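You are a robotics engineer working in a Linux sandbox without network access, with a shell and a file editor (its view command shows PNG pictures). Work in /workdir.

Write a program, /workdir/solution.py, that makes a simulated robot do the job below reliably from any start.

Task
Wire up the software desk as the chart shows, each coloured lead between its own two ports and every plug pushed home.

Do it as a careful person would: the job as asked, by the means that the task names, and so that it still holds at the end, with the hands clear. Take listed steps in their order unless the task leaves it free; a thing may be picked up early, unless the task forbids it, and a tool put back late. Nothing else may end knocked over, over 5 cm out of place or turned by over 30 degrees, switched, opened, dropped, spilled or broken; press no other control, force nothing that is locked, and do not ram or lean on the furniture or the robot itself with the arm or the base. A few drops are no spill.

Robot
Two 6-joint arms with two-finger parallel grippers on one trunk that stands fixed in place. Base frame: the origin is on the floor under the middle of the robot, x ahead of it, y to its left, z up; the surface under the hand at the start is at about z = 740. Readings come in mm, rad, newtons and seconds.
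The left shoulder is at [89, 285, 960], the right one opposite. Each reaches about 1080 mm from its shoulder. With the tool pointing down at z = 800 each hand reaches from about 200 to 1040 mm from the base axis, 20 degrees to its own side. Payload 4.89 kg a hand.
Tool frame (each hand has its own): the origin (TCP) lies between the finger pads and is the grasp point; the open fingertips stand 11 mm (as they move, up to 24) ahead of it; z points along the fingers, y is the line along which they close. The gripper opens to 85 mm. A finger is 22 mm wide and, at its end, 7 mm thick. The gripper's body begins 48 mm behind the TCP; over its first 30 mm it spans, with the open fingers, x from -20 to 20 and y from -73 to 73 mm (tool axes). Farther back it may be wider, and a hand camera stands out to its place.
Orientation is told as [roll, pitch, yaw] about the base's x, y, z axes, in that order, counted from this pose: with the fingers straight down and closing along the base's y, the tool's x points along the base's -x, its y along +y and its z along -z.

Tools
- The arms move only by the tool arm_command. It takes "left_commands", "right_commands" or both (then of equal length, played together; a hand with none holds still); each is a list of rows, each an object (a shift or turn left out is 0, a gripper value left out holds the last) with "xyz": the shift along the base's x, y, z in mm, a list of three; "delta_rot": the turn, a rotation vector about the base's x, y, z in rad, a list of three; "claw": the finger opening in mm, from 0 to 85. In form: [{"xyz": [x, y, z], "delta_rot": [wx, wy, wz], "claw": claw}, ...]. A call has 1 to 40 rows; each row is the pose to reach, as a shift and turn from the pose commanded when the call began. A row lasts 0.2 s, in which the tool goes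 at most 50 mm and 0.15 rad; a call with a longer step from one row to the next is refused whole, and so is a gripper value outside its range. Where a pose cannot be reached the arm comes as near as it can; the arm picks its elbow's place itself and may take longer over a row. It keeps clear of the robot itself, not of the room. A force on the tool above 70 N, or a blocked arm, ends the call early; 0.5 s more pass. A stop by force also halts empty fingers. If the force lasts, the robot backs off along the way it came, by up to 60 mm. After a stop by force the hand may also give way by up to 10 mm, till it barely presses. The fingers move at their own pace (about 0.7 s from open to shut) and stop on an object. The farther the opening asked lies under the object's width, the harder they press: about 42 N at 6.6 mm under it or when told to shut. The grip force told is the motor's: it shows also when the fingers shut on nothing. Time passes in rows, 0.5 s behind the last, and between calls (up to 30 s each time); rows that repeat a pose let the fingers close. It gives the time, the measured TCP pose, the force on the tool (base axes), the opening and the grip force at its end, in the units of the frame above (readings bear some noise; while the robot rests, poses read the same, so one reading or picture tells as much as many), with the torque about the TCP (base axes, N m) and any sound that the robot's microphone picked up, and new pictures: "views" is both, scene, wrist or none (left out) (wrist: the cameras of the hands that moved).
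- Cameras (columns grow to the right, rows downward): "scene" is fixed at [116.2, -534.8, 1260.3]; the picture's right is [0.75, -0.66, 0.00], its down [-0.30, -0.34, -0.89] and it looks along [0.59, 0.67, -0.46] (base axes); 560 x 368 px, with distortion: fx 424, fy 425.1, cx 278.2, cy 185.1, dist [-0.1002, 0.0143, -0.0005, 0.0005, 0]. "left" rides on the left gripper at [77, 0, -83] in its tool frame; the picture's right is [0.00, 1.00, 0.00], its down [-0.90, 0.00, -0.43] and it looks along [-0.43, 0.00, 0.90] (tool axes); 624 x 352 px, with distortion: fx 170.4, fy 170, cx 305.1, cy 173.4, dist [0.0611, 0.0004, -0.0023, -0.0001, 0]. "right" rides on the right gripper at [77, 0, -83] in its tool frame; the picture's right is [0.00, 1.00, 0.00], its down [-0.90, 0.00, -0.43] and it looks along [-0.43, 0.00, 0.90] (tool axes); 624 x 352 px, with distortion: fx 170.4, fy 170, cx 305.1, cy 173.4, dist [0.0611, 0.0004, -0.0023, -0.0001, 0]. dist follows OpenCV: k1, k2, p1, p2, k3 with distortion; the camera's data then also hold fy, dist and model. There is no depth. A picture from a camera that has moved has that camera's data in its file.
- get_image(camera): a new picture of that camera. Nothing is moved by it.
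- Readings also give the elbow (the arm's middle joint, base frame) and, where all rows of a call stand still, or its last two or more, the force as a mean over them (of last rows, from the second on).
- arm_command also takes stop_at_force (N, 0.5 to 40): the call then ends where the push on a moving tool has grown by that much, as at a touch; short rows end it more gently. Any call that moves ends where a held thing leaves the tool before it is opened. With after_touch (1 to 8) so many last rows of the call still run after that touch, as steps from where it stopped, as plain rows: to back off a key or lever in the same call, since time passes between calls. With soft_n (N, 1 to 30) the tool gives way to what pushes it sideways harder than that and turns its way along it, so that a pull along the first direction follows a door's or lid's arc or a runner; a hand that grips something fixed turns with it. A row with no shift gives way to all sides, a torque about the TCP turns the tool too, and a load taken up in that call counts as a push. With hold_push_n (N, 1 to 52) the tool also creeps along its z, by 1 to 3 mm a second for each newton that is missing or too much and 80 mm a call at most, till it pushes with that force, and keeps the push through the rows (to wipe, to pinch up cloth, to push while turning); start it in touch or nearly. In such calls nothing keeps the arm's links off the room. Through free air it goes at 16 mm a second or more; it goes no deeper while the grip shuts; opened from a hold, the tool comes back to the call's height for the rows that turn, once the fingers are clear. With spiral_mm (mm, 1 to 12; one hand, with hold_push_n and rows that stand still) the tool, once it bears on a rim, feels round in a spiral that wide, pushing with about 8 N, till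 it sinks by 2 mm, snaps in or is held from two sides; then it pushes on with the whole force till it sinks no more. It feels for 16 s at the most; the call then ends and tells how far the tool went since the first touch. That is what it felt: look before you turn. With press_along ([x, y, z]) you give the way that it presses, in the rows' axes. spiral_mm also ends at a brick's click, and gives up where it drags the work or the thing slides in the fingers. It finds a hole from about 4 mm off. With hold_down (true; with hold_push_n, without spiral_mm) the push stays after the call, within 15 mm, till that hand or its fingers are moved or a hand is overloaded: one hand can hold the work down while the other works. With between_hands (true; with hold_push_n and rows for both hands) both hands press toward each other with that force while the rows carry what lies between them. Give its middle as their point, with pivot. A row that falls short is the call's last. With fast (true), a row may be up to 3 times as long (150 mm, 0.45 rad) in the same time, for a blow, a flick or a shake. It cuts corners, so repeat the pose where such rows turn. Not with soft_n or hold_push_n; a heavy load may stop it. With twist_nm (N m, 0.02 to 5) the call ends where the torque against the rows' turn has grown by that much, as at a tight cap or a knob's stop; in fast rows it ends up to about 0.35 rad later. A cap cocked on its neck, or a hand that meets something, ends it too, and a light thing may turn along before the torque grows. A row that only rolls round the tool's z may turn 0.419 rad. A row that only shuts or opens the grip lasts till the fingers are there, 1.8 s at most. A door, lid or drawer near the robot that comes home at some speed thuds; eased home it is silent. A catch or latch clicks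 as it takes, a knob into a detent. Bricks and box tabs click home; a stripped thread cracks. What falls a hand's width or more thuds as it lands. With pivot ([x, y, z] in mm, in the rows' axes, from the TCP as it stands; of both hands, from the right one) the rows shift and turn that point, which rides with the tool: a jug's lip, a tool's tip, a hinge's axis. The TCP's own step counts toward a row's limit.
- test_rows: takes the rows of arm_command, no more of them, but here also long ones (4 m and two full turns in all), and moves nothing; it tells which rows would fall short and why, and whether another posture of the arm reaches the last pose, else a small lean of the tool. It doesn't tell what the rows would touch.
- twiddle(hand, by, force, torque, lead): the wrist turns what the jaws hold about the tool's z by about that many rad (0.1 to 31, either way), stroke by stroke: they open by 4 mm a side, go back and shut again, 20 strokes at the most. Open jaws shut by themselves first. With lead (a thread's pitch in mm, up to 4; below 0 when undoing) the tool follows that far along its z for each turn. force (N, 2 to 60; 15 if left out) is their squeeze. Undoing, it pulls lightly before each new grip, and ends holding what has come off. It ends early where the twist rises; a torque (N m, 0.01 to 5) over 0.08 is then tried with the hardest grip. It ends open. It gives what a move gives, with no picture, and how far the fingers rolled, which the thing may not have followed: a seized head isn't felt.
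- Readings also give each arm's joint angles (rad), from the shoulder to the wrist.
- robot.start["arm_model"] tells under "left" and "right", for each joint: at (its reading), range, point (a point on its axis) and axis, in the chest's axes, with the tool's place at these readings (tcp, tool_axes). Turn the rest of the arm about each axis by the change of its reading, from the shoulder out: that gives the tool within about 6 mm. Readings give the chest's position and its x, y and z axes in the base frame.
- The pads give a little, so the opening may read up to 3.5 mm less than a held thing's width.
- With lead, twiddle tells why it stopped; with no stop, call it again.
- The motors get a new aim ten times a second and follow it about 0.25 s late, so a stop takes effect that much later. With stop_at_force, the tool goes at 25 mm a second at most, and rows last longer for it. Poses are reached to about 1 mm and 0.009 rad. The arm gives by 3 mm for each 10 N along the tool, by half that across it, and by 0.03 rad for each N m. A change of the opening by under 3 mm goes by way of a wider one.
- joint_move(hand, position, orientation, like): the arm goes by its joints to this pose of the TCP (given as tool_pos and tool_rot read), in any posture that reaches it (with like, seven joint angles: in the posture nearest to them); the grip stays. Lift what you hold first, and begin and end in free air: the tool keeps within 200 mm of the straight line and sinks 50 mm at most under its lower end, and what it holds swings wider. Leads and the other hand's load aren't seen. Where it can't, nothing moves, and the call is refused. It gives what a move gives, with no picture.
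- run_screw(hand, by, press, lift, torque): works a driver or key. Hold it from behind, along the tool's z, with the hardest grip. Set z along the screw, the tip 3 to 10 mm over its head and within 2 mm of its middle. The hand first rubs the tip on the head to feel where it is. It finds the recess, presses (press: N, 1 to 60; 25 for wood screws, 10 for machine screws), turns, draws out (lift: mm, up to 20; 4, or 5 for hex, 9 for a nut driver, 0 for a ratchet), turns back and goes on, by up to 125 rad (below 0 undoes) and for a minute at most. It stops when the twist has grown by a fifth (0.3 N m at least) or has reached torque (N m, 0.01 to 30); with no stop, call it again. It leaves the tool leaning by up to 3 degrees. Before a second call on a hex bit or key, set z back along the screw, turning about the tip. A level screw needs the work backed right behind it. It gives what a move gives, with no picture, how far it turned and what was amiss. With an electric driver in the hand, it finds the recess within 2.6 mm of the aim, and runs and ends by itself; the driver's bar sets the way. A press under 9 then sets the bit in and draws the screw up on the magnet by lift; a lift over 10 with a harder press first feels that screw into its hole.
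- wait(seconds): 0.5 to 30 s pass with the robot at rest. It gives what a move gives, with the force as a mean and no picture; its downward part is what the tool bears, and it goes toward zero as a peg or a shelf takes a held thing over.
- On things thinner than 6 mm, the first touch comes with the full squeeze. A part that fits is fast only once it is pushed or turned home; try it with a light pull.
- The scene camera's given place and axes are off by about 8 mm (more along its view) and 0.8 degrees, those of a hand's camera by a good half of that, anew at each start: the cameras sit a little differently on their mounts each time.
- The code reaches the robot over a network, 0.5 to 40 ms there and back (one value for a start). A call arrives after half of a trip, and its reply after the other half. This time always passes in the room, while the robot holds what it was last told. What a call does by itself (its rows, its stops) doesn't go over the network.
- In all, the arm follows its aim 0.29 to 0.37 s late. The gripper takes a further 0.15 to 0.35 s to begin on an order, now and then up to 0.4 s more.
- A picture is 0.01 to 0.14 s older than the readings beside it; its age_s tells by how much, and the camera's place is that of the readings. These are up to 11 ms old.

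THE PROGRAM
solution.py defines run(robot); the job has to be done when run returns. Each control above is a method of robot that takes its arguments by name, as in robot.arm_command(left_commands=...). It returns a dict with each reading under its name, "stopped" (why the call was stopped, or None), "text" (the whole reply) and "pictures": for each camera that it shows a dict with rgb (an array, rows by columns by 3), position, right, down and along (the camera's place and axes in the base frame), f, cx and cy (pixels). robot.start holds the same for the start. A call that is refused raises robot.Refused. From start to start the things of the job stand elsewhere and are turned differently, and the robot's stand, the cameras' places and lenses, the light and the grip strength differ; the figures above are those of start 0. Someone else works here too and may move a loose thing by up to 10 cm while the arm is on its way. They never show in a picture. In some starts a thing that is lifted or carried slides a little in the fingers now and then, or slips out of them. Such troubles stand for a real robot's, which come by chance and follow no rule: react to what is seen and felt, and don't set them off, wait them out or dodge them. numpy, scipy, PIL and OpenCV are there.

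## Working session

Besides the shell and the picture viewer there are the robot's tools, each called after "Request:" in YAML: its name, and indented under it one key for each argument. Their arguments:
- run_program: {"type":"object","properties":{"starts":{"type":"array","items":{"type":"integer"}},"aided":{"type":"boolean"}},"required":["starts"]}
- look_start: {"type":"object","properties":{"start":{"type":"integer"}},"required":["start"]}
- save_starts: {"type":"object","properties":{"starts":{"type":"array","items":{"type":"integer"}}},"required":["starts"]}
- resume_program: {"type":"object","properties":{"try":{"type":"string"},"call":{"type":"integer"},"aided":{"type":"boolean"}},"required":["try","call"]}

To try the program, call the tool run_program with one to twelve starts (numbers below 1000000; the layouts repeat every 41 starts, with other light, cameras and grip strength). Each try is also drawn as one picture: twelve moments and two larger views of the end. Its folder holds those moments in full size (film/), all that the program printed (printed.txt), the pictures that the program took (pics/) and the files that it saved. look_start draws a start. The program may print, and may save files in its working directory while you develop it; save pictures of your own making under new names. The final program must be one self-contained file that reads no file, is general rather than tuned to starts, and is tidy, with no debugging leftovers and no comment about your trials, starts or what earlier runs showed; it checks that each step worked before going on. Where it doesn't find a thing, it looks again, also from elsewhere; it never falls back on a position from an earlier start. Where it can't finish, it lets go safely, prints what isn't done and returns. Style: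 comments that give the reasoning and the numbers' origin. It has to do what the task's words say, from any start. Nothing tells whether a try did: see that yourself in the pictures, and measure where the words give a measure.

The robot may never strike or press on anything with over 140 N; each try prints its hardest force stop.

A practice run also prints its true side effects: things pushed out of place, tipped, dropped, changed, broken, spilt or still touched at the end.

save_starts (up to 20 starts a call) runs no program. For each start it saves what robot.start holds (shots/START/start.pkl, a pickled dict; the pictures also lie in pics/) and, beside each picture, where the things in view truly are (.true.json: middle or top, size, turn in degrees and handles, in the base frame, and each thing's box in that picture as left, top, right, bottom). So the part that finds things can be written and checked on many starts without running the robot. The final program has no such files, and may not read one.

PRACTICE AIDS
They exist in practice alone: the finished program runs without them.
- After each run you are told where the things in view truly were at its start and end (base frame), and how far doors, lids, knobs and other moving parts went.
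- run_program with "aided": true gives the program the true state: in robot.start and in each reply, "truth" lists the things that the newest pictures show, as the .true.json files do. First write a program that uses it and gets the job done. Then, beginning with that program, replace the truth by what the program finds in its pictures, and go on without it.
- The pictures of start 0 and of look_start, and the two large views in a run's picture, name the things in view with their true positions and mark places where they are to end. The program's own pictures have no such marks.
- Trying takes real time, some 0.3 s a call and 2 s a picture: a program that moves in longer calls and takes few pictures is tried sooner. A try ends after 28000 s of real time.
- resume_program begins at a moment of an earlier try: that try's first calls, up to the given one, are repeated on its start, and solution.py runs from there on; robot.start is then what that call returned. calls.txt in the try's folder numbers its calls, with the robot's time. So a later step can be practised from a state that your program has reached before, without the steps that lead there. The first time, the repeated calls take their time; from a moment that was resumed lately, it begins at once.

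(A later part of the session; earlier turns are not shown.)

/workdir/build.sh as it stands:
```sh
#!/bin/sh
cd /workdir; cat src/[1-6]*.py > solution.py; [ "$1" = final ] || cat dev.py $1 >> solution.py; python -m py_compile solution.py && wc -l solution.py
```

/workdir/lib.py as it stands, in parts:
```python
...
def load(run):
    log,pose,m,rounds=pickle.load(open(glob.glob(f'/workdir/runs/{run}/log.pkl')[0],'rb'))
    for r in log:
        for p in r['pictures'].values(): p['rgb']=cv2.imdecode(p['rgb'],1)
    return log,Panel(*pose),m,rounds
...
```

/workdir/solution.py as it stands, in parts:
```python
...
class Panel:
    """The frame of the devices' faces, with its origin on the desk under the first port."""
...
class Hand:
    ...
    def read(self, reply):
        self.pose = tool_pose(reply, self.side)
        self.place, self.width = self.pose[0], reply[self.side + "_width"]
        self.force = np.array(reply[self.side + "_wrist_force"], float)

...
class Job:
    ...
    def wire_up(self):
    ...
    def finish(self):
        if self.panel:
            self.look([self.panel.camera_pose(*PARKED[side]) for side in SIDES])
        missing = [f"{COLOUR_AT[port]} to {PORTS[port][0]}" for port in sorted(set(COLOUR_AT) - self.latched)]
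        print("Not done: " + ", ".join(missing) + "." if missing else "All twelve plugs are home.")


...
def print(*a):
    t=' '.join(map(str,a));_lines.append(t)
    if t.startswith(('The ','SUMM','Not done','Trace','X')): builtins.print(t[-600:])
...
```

Request:
resume_program:
  try: "009_start16"
  call: 173

```text
start 16: the program ran to its end; ended at 556 s after 14 calls; force stops 0; side effects: none; picture: runs/012_start16/film.png
truly, at the start (base frame, mm): red patch lead middle [730.0, 21.0, 743.0]; red banana plug middle [836.0, 88.0, 745.0], turned -68.0 degrees; red banana plug middle [852.0, 47.0, 745.0], turned -68.0 degrees; black patch lead middle [679.0, 225.0, 743.0]; black banana plug middle [803.0, 207.0, 745.0], turned -108.0 degrees; black banana plug middle [790.0, 165.0, 745.0], turned -108.0 degrees; blue patch lead middle [713.0, -80.0, 745.0]; blue network plug middle [829.0, -133.0, 745.0], turned -122.0 degrees; blue network plug middle [790.0, -174.0, 745.0], turned -127.0 degrees; green patch lead middle [734.0, -47.0, 744.0]; green audio plug middle [850.0, 2.0, 744.0], turned -80.0 degrees; green audio plug middle [856.0, -43.0, 745.0], turned -72.0 degrees; yellow patch lead middle [719.0, -422.0, 742.0]; yellow barrel plug middle [834.0, -393.0, 745.0], turned -79.0 degrees; yellow usb plug middle [842.0, -436.0, 744.0], turned -79.0 degrees; white patch lead middle [696.0, -246.0, 742.0]
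truly, at the end (base frame, mm): red patch lead middle [754.0, 115.0, 756.0]; red banana plug middle [872.0, 187.0, 772.0], turned -90.0 degrees; red banana plug middle [872.0, 73.0, 772.0], turned -90.0 degrees; black patch lead middle [753.0, 94.0, 758.0]; black banana plug middle [872.0, 141.0, 772.0], turned -90.0 degrees; black banana plug middle [872.0, 29.0, 772.0], turned -90.0 degrees; blue patch lead middle [765.0, -120.0, 756.0]; blue network plug middle [872.0, -15.0, 772.0], turned -90.0 degrees; blue network plug middle [872.0, -229.0, 772.0], turned -91.0 degrees; green patch lead middle [739.0, -77.0, 746.0]; green audio plug middle [777.0, 37.0, 744.0], turned -20.0 degrees; green audio plug middle [789.0, 34.0, 745.0], turned -26.0 degrees; yellow patch lead middle [763.0, -271.0, 759.0]; yellow barrel plug middle [871.0, -165.0, 772.0], turned -90.0 degrees; yellow usb plug middle [870.0, -343.0, 773.0], turned -89.0 degrees; white patch lead middle [750.0, -314.0, 751.0]
X [(5, '(185,70,5)', 50, 0.86), (6, '(190,62,7)', 43, 0.8), (9, '(423,31,5)', 13, 0.86)]
X [[24.2, 3.6, -12.2], [15.3, 11.9, -19.2], [13.2, -14.1, -19.3], [4.4, -5.8, -26.3]] [-0.73  0.69  0.  ]
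X above #7 [201.5  89.1  39.2] [0.6 0.6 0.4] 0.1 []
X touch #8 [201.5  89.   28.4] [-0.3  0.4  3.8] 0.1 []
X [0.2 0.3 1.1]
X moved #9 [176.8 114.   28.5] [ 0.7 -0.3  0.3] 0.1 []
X [(5, '(158,105,5)', 68, 0.75), (6, '(160,95,6)', 66, 0.77), (9, '(423,31,5)', 13, 0.86)]
SUMMARY seated 9 tries {} tows 0 pops 0 clock 555 real 46 cpu 11
```

```bash
cd /workdir && cat > mkexp.py <<'E'
# mkexp.py RUN:round,RUN:round [body.py] : solution.py that resumes with that round's knowledge and runs body(job)
import sys,pickle,subprocess,numpy as np
states={}
for item in sys.argv[1].split(','):
    run,i=item.split(':');log,pose,m,rounds=pickle.load(open(f'runs/{run}/log.pkl','rb'));n,seated,_=rounds[int(i)]
    states[log[n-1]['clock']]=(np.array(pose).tolist(),{k:v.tolist() for k,v in m.items()},sorted(seated));print(run,'call',n)
body=open(sys.argv[2]).read() if len(sys.argv)>2 else 'def body(j): j.wire_up(); j.finish()\n'
open('exp.py','w').write(f'''
{body}
def _run(robot):
    states={states};pose,m,seated=states[min(states,key=lambda t:abs(t-robot.start['clock']))]
    j=Job(robot);j.panel=Panel(*pose);j.mounts={{k:np.array(v) for k,v in m.items()}}
    j.placed=set(seated);j.latched=set(j.placed);j.find_devices=lambda:True
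    body(j)
''')
subprocess.call(['./build.sh','exp.py'])
E
python mkexp.py 009_start16:9,009_start2:11,009_start12:13,009_start0:10
```

```text
1390 solution.py
009_start16 call 173
009_start2 call 173
009_start12 call 220
009_start0 call 176
```

Request:
resume_program:
  try: "009_start16"
  call: 173

```text
start 16: the program ran to its end; ended at 1403 s after 297 calls; force stops 1, the hardest at 70 N; side effects: none; picture: runs/013_start16/film.png
truly, at the start (base frame, mm): red patch lead middle [730.0, 21.0, 743.0]; red banana plug middle [836.0, 88.0, 745.0], turned -68.0 degrees; red banana plug middle [852.0, 47.0, 745.0], turned -68.0 degrees; black patch lead middle [679.0, 225.0, 743.0]; black banana plug middle [803.0, 207.0, 745.0], turned -108.0 degrees; black banana plug middle [790.0, 165.0, 745.0], turned -108.0 degrees; blue patch lead middle [713.0, -80.0, 745.0]; blue network plug middle [829.0, -133.0, 745.0], turned -122.0 degrees; blue network plug middle [790.0, -174.0, 745.0], turned -127.0 degrees; green patch lead middle [734.0, -47.0, 744.0]; green audio plug middle [850.0, 2.0, 744.0], turned -80.0 degrees; green audio plug middle [856.0, -43.0, 745.0], turned -72.0 degrees; yellow patch lead middle [719.0, -422.0, 742.0]; yellow barrel plug middle [834.0, -393.0, 745.0], turned -79.0 degrees; yellow usb plug middle [842.0, -436.0, 744.0], turned -79.0 degrees; white patch lead middle [696.0, -246.0, 742.0]
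truly, at the end (base frame, mm): red patch lead middle [754.0, 115.0, 756.0]; red banana plug middle [872.0, 187.0, 772.0], turned -90.0 degrees; red banana plug middle [872.0, 73.0, 772.0], turned -90.0 degrees; black patch lead middle [753.0, 94.0, 758.0]; black banana plug middle [872.0, 141.0, 772.0], turned -90.0 degrees; black banana plug middle [872.0, 29.0, 772.0], turned -90.0 degrees; blue patch lead middle [764.0, -120.0, 754.0]; blue network plug middle [872.0, -15.0, 772.0], turned -87.0 degrees; blue network plug middle [872.0, -229.0, 772.0], turned -92.0 degrees; green patch lead middle [668.0, -116.0, 758.0]; green audio plug middle [873.0, -59.0, 772.0], turned 101.0 degrees; green audio plug middle [515.0, -177.0, 669.0], turned -74.0 degrees; yellow patch lead middle [761.0, -267.0, 759.0]; yellow barrel plug middle [871.0, -165.0, 772.0], turned -89.0 degrees; yellow usb plug middle [870.0, -343.0, 772.0], turned -88.0 degrees; white patch lead middle [759.0, -319.0, 758.0]
The green plug for speaker LINE: the fingers did not close on its cable.
The green plug for speaker LINE: the fingers did not close on its cable.
The green plug for tester AUDIO: the fingers closed on 0.3 mm.
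The green plug for tester AUDIO: the fingers closed on 0.0 mm.
The green plug for tester AUDIO: the fingers closed on 0.0 mm.
The green plug for speaker LINE: there is no room to grasp it.
The green plug for speaker LINE: there is no room to grasp it.
The green plug for speaker LINE: there is no room to grasp it.
The green plug for speaker LINE: there is no room to grasp it.
The green plug for speaker LINE: there is no room to grasp it.
The green plug for speaker LINE: there is no room to grasp it.
The green plug for speaker LINE: there is no room to grasp it.
Not done: green to speaker LINE.
SUMMARY seated 11 tries {5: 11, 6: 12, 9: 4} tows 15 pops 0 clock 1403 real 852 cpu 132
```

Request:
resume_program:
  try: "009_start2"
  call: 173

```text
start 2: the program ran to its end; ended at 1025 s after 154 calls; force stops 0; side effects: none; picture: runs/014_start2/film.png
truly, at the start (base frame, mm): red patch lead middle [676.0, 90.0, 743.0]; red banana plug middle [789.0, 145.0, 745.0], turned -74.0 degrees; red banana plug middle [801.0, 103.0, 745.0], turned -74.0 degrees; black patch lead middle [577.0, 164.0, 743.0]; black banana plug middle [680.0, 235.0, 745.0], turned -65.0 degrees; black banana plug middle [699.0, 195.0, 745.0], turned -65.0 degrees; blue patch lead middle [658.0, -65.0, 745.0]; blue network plug middle [781.0, -84.0, 745.0], turned -107.0 degrees; blue network plug middle [766.0, -126.0, 745.0], turned -109.0 degrees; green patch lead middle [621.0, -9.0, 744.0]; green audio plug middle [735.0, 39.0, 745.0], turned -77.0 degrees; green audio plug middle [744.0, -4.0, 745.0], turned -81.0 degrees; yellow patch lead middle [575.0, -337.0, 742.0]; yellow barrel plug middle [689.0, -294.0, 745.0], turned -79.0 degrees; yellow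 usb plug middle [696.0, -337.0, 744.0], turned -79.0 degrees; white patch lead middle [548.0, -43.0, 744.0]
truly, at the end (base frame, mm): red patch lead middle [705.0, 162.0, 757.0]; red banana plug middle [822.0, 237.0, 772.0], turned -90.0 degrees; red banana plug middle [822.0, 123.0, 772.0], turned -90.0 degrees; black patch lead middle [702.0, 142.0, 758.0]; black banana plug middle [822.0, 191.0, 772.0], turned -90.0 degrees; black banana plug middle [822.0, 79.0, 772.0], turned -90.0 degrees; blue patch lead middle [762.0, -110.0, 757.0]; blue network plug middle [822.0, 35.0, 772.0], turned -88.0 degrees; blue network plug middle [821.0, -179.0, 772.0], turned -90.0 degrees; green patch lead middle [715.0, -68.0, 754.0]; green audio plug middle [823.0, -9.0, 772.0], turned -90.0 degrees; green audio plug middle [824.0, -71.0, 772.0], turned -90.0 degrees; yellow patch lead middle [721.0, -216.0, 753.0]; yellow barrel plug middle [820.0, -115.0, 772.0], turned -87.0 degrees; yellow usb plug middle [820.0, -293.0, 772.0], turned -89.0 degrees; white patch lead middle [679.0, -257.0, 751.0]
The white plug for flasher POWER: there is no room to grasp it.
The white plug for flasher POWER: there is no room to grasp it.
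The white plug for flasher POWER: there is no room to grasp it.
The white plug for flasher POWER: there is no room to grasp it.
The white plug for flasher POWER: there is no room to grasp it.
The white plug for flasher POWER: there is no room to grasp it.
The white plug for flasher POWER: there is no room to grasp it.
The white plug for flasher POWER: there is no room to grasp it.
The white plug for flasher POWER: there is no room to grasp it.
The white plug for flasher POWER: there is no room to grasp it.
The white plug for flasher POWER: there is no room to grasp it.
The white plug for flasher POWER: there is no room to grasp it.
The green plug for speaker LINE: it no longer lay where it was seen.
Not done: white to flasher POWER.
SUMMARY seated 11 tries {6: 4, 9: 12} tows 2 pops 0 clock 1025 real 534 cpu 147
```

```bash
cd /workdir && ls && wc -l src/* && cat build.sh tr.sh && cat src/1_facts.py src/2_*.py
```

```text
__pycache__
build.sh
calls.py
dev.py
e1.py
exp.py
film.py
lib.py
mkexp.py
mont.py
old
pics
runs
shots
solution.py
src
start0
t1.py
t2.py
t3.py
t4.py
t5.py
t6.py
t7.py
t8.py
tr.sh
v
z2.py
z3.py
zoom.py
   94 src/1_facts.py
  190 src/2_panel.py
  264 src/3_leads.py
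  344 src/4_plan.py
  113 src/5_robot.py
  320 src/6_job.py
 1325 total
#!/bin/sh
cd /workdir; cat src/[1-6]*.py > solution.py; [ "$1" = final ] || cat dev.py $1 >> solution.py; python -m py_compile solution.py && wc -l solution.py
#!/bin/sh
cut -c1-200 runs/$1/dev.txt | grep -v "heard: a snap\|the left tool\|the right tool\|insert #.* True" | sed 's/the force on the tool changed by as much as was asked.*/FORCE/; s/seated \[[0-9, ]*\] //; s/:0\.9[0-9]//g'
"""Wire up the software desk: six coloured leads, each between the two ports that the chart gives it.

The hand cameras first find the row of devices and, from its twelve ports, the errors of their own
mounts. Then one plug is dealt with per round: look at the desk from four places, choose a plug that
is free to grasp and won't bury another, carry it to its port and push it in until it snaps. Every
round starts from new pictures, so a lead that was moved, dropped or pulled out is simply found again.

Lengths are in mm, angles in rad, forces in N. Places on the desk are told as (u, out, height):
to the right of the first port, in front of the devices' faces, and above the desk top.
"""
import re
from functools import lru_cache, partial
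from itertools import permutations, product

import cv2
import numpy as np
from scipy import ndimage
from scipy.optimize import least_squares
from scipy.spatial.distance import cdist
from scipy.spatial.transform import Rotation

# ---------------------------------------------------------------------------------------------------
# The equipment. Sizes and colours are measured in hand-camera pictures; where it stands is found anew.
# ---------------------------------------------------------------------------------------------------
DESK_Z = 740.0  # as the robot's description gives it; a first guess that the calibration refines
DESK_U = (-52.0, 622.0)  # the bare wood; beyond it lie the mats of the neighbouring desks
DESK_OUT = 320.0  # the desk's near edge
PORT_HEIGHT = 32.0
IVORY, BLUE, SLATE, ORANGE = (205, 203, 190), (45, 90, 160), (52, 54, 56), (215, 100, 35)
RED, BLACK, WOOD = (200, 50, 45), (35, 35, 35), (200, 185, 145)

# Left edge, right edge, height and colour of supply, tester, speaker, flasher and hub. Their faces are flush.
DEVICES = [(-30, 76, 95, IVORY), (92, 268, 65, BLUE), (284, 376, 105, SLATE),
           (392, 488, 61, ORANGE), (504, 604, 61, IVORY)]

# Name, u, colour of the face, hole (diameter, or width and height) and colour of the disc round it.
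PORTS = [("supply +", 0, IVORY, (5,), RED),
         ("supply -", 46, IVORY, (5,), BLACK),
         ("tester +", 114, BLUE, (5,), RED),
         ("tester -", 158, BLUE, (5,), BLACK),
         ("tester SERVICE", 202, BLUE, (13, 9.5), None),
         ("tester AUDIO", 246, BLUE, (4.4,), None),
         ("speaker LINE", 308, SLATE, (4.4,), None),
         ("speaker 5V", 352, SLATE, (6.5,), None),
         ("flasher SERVICE", 417, ORANGE, (13, 9.5), None),
         ("flasher POWER", 463, ORANGE, (9.3, 3.5), None),
         ("hub 1", 530, IVORY, (13, 5.5), None),
         ("hub 2", 578, IVORY, (13, 5.5), None)]
PORT_U = np.array([port[1] for port in PORTS], float)

# The chart behind the devices: for each lead its two ports, left one first, and the plug that each takes.
CHART = {"red": {0: "banana", 2: "banana"},
         "black": {1: "banana", 3: "banana"},
         "blue": {4: "network", 8: "network"},
         "green": {5: "audio", 6: "audio"},
         "yellow": {7: "barrel", 10: "usb-a"},
         "white": {9: "usb-c", 11: "usb-a"}}
COLOUR_AT = {port: colour for colour, ends in CHART.items() for port in ends}

# Width, height and length of a plug's coloured body, and the length of the metal tip ahead of it.
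KINDS = {"banana": (10, 10, 32, 17), "audio": (9, 9, 27, 14), "network": (14, 11, 28, 13),
         "barrel": (10, 10, 28, 10), "usb-a": (16, 8, 28, 9), "usb-c": (12, 6.5, 24, 7)}
SLEEVE = 10.0  # the stiff, tapered sleeve behind every body
CABLE = 4.0  # thickness of the cables
LEAD = 430.0  # length of a lead between the middles of its plugs

# From the robot's description.
SIDES = ("left", "right")
UP = np.array([0.0, 0.0, 1.0])
FINGERS_DOWN = np.diag([-1.0, 1.0, -1.0])  # the tool's axes at roll = pitch = yaw = 0
CAMERA_AT = np.array([77.0, 0.0, -83.0])  # in the tool's axes
FINGERTIP = 24.0  # how far nearly shut fingers reach beyond the TCP
PAD = 11.0  # half a finger's width


def attitude(yaw, tilt):
    """The tool's axes with the fingers closing across the heading yaw and leaning forward by tilt."""
    return Rotation.from_euler("xyz", [0, -tilt, yaw]).as_matrix() @ FINGERS_DOWN


def heading(yaw):
    return np.array([np.cos(yaw), np.sin(yaw), 0.0])


def ramp(value, zero_at, one_at):
    """A soft threshold: 0 at zero_at and beyond, 1 at one_at and beyond."""
    return np.clip((value - zero_at) / (one_at - zero_at), 0, 1)


def tool_pose(reply, side):
    axes = Rotation.from_euler("xyz", reply[side + "_tool_rot"]).as_matrix() @ FINGERS_DOWN
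    return np.array(reply[side + "_tool_pos"], float), axes


# ---------------------------------------------------------------------------------------------------
# Finding the devices and calibrating the hand cameras
# ---------------------------------------------------------------------------------------------------
FINGER_ROW = 196  # below this row of a hand camera's picture the gripper itself comes into view
PORT_SCALE = 4  # samples per mm when a port is matched


class View:
    """A hand camera's picture and the place it was taken from."""

    def __init__(self, reply, side):
        self.side, self.picture = side, reply["pictures"][side]
        self.rgb = np.asarray(self.picture["rgb"])
        # The axes are told rounded, so they are made orthonormal again.
        a, _, b = np.linalg.svd(np.array([self.picture[name] for name in ("right", "down", "along")], float).T)
        self.told_axes = a @ b
        place, axes = tool_pose(reply, side)
        self.told_place = place + axes @ CAMERA_AT
        self.mount(np.zeros(6))

    def mount(self, error):
        """Correct the camera's pose by the shift and turn of its mount, both in its own axes."""
        self.place = self.told_place + self.told_axes @ error[:3]
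        self.axes = self.told_axes @ Rotation.from_rotvec(error[3:]).as_matrix()
        return self

    def project(self, points):
        q = (points - self.place) @ self.axes
        depth = np.maximum(q[..., 2], 1.0)
        x, y = np.clip(q[..., 0] / depth, -4, 4), np.clip(q[..., 1] / depth, -4, 4)
        k1, k2, p1, p2, k3 = self.picture["dist"]
        r2 = x * x + y * y
        radial = 1 + r2 * (k1 + r2 * (k2 + r2 * k3))
        column = self.picture["f"] * (x * radial + 2 * p1 * x * y + p2 * (r2 + 2 * x * x)) + self.picture["cx"]
        row = self.picture["fy"] * (y * radial + p1 * (r2 + 2 * y * y) + 2 * p2 * x * y) + self.picture["cy"]
        return np.stack([column, row], -1)

    def rays(self):
        """The line of sight of every pixel, in the base frame."""
        rows, columns = self.rgb.shape[:2]
        pixels = np.stack(np.meshgrid(np.arange(columns), np.arange(rows)), -1).astype(np.float32)
        p = self.picture
        lens = np.array([[p["f"], 0, p["cx"]], [0, p["fy"], p["cy"]], [0, 0, 1]])
        flat = cv2.undistortPoints(pixels.reshape(-1, 1, 2), lens, np.array(p["dist"], float))
        return np.dstack([flat.reshape(rows, columns, 2), np.ones((rows, columns))]) @ self.axes.T

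    def sample(self, points, images, how=cv2.INTER_LINEAR):
        """What each of the images holds at a grid of points; 0 outside the picture."""
        pixels = self.project(points).astype(np.float32)
        return [cv2.remap(image, pixels, None, how) for image in images]

    def shows(self, points, rows=FINGER_ROW):
        column, row = np.moveaxis(self.project(points), -1, 0)
        return (column > 1) & (column < self.rgb.shape[1] - 2) & (row > 1) & (row < rows)


class Panel:
    """The frame of the devices' faces, with its origin on the desk under the first port."""

    def __init__(self, x, y, desk_z, yaw):
        self.pose = np.array([x, y, desk_z, yaw], float)
        self.origin, self.desk_z, self.yaw = self.pose[:3], desk_z, yaw
        self.inward, self.along = heading(yaw), heading(yaw - np.pi / 2)

    def point(self, u, out, height):
        u, out, height = (np.asarray(a, float)[..., None] for a in np.broadcast_arrays(u, out, height))
        return self.origin + u * self.along - out * self.inward + height * UP

    def local(self, points):
        q = points - self.origin
        return q @ self.along, -q @ self.inward, q[..., 2]

    def port(self, port):
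        return self.point(PORT_U[port], 0, PORT_HEIGHT)

    def camera_pose(self, u, out, height, yaw=0.0, tilt=0.0):
        """The tool pose that puts the hand's camera at this place; yaw and tilt in degrees."""
        axes = attitude(self.yaw + np.radians(yaw), np.radians(tilt))
        return self.point(u, out, height) - axes @ CAMERA_AT, axes


def front_picture(u, height):
    """How the row of devices looks from the front."""
    picture = np.zeros(u.shape + (3,), np.float32) + np.float32((110, 100, 80))  # shade in the gaps
    for left, right, _, colour in DEVICES:
        picture[(u > left) & (u < right)] = colour
    for _, at, _, hole, disc in PORTS:
        if disc:
            picture[np.hypot(u - at, height - PORT_HEIGHT) < 9] = disc
        picture[(abs(u - at) < hole[0] / 2) & (abs(height - PORT_HEIGHT) < hole[-1] / 2)] = BLACK
    picture[height < 0] = WOOD
    return cv2.GaussianBlur(picture, (0, 0), 1.0)


def find_panel(view):
    """Try upright planes at many distances and turns, and slide the front picture along each.

    Returns the best panel, good to about 10 mm, and its correlation.
    """
    def search(distances, yaws, step):
        u, height = np.meshgrid(np.arange(-30, 606, step), np.arange(54, -19, -step))
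        model = front_picture(u, height)
        wide_u, wide_height = np.meshgrid(np.arange(-540, 540, step), height[:, 0])
        image = cv2.GaussianBlur(view.rgb.astype(np.float32), (0, 0), step / 4)
        best = (-1.0, distances[0], yaws[0], 0.0)
        for x, yaw in product(distances, yaws):
            points = Panel(x, 0, DESK_Z, yaw).point(wide_u, 0, wide_height)
            (strip,), shown = view.sample(points, [image]), view.shows(points, len(image))
            if shown.mean() > 0.2:
                strip[~shown] = strip[shown].mean(0)
                score = cv2.matchTemplate(strip, model, cv2.TM_CCOEFF_NORMED)[0]
                best = max(best, (score.max(), x, yaw, wide_u[0, score.argmax()] - u[0, 0]))
        return best

    _, x, yaw, _ = search(np.arange(650, 1050, 12), np.radians(np.arange(-24, 25, 3)), 6.0)
    score, x, yaw, shift = search(x + np.arange(-12, 13, 3), yaw + np.radians(np.arange(-3, 4)), 3.0)
    return Panel(*Panel(x, 0, DESK_Z, yaw).point(shift, 0, 0), yaw), score


def port_picture(port):
    """How an empty port looks from the front: a dark hole in a thin metal rim."""
    _, _, face, hole, disc = PORTS[port]
    half = (11, 11) if disc else (hole[0] / 2 + 4, hole[-1] / 2 + 4)
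    u, height = np.meshgrid(*[np.arange(-int(a * PORT_SCALE), int(a * PORT_SCALE) + 1) / PORT_SCALE for a in half])
    if len(hole) == 1:
        outside = np.hypot(u, height) - hole[0] / 2
    else:
        outside = np.maximum(abs(u) - hole[0] / 2, abs(height) - hole[1] / 2)
    picture = np.zeros(u.shape + (3,), np.float32) + np.float32(face)
    if disc:
        picture[np.hypot(u, height) < 9] = disc
    picture[outside < 0.9] = (140, 138, 130)
    picture[outside < 0] = (45, 42, 36)
    return cv2.GaussianBlur(picture, (0, 0), 0.4 * PORT_SCALE)


def find_port(view, panel, port, reach):
    """The pixel of a port's middle, looked for within reach of where it is expected, or None."""
    ray = panel.port(port) - view.place
    too_oblique = abs(ray @ panel.along) > 1.2 * (ray @ panel.inward)
    if too_oblique or not view.shows(panel.point(PORT_U[port] + np.array([-12, 12]), 0, PORT_HEIGHT + 8)).all():
        return None
    model = port_picture(port)
    half_height, half_u = (n // 2 + reach * PORT_SCALE for n in model.shape[:2])
    u, height = np.meshgrid(*[np.arange(-n, n + 1) / PORT_SCALE for n in (half_u, half_height)])
    patch, = view.sample(panel.point(PORT_U[port] + u, 0, PORT_HEIGHT + height), [view.rgb], cv2.INTER_CUBIC)
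    score = cv2.matchTemplate(patch.astype(np.float32), model, cv2.TM_CCOEFF_NORMED)
    i, j = np.unravel_index(score.argmax(), score.shape)
    if score[i, j] < 0.6 or min(i, j) == 0 or max(i, j) == len(score) - 1:
        return None

    def summit(a, b, c):  # of the parabola through three neighbouring scores
        return 0.5 * (a - c) / min(a - 2 * b + c, -1e-9)

    du = (j + summit(*score[i, j - 1:j + 2])) / PORT_SCALE - reach
    dh = (i + summit(*score[i - 1:i + 2, j])) / PORT_SCALE - reach
    return view.project(panel.point(PORT_U[port] + du, 0, PORT_HEIGHT + dh))


def calibrate(views, panel, mounts, reaches):
    """Fit the panel's pose and both cameras' mounts to the ports in the views, once for each reach.

    Returns them, the number of sightings of the camera with the fewest, and the median miss in pixels.
    """
    # The stated errors of a hand camera (about 4 mm, 0.008 rad) and the stated height of the desk act as
    # priors, weighed against the 0.15 px to which a port is located.
    spread = np.tile([4, 4, 4, 0.008, 0.008, 0.008], len(SIDES))
    for reach in reaches:
        sightings = []
        for view in views:
            found = {port: find_port(view.mount(mounts[view.side]), panel, port, reach) for port in COLOUR_AT}
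            found = {port: pixel for port, pixel in found.items() if pixel is not None}
            if found:
                sightings.append((view, PORT_U[list(found)], np.array(list(found.values()))))
        if not sightings:
            return panel, mounts, 0, np.inf

        def misses(x):
            trial, errors = Panel(*x[:4]), dict(zip(SIDES, x[4:].reshape(-1, 6)))
            pixels = [(view.mount(errors[view.side]).project(trial.point(u, 0, PORT_HEIGHT)) - seen).ravel()
                      for view, u, seen in sightings]
            return np.concatenate(pixels + [0.15 * x[4:] / spread, [0.15 * (x[2] - DESK_Z) / 0.3]])

        fit = least_squares(misses, np.concatenate([panel.pose] + [mounts[side] for side in SIDES]),
                            loss="soft_l1", f_scale=0.2, x_scale="jac")
        panel, mounts = Panel(*fit.x[:4]), dict(zip(SIDES, fit.x[4:].reshape(-1, 6)))
    counts = [sum(len(u) for view, u, _ in sightings if view.side == side) for side in SIDES]
    return panel, mounts, min(counts), np.median(np.hypot(*fit.fun[:2 * sum(counts)].reshape(-1, 2).T))
```

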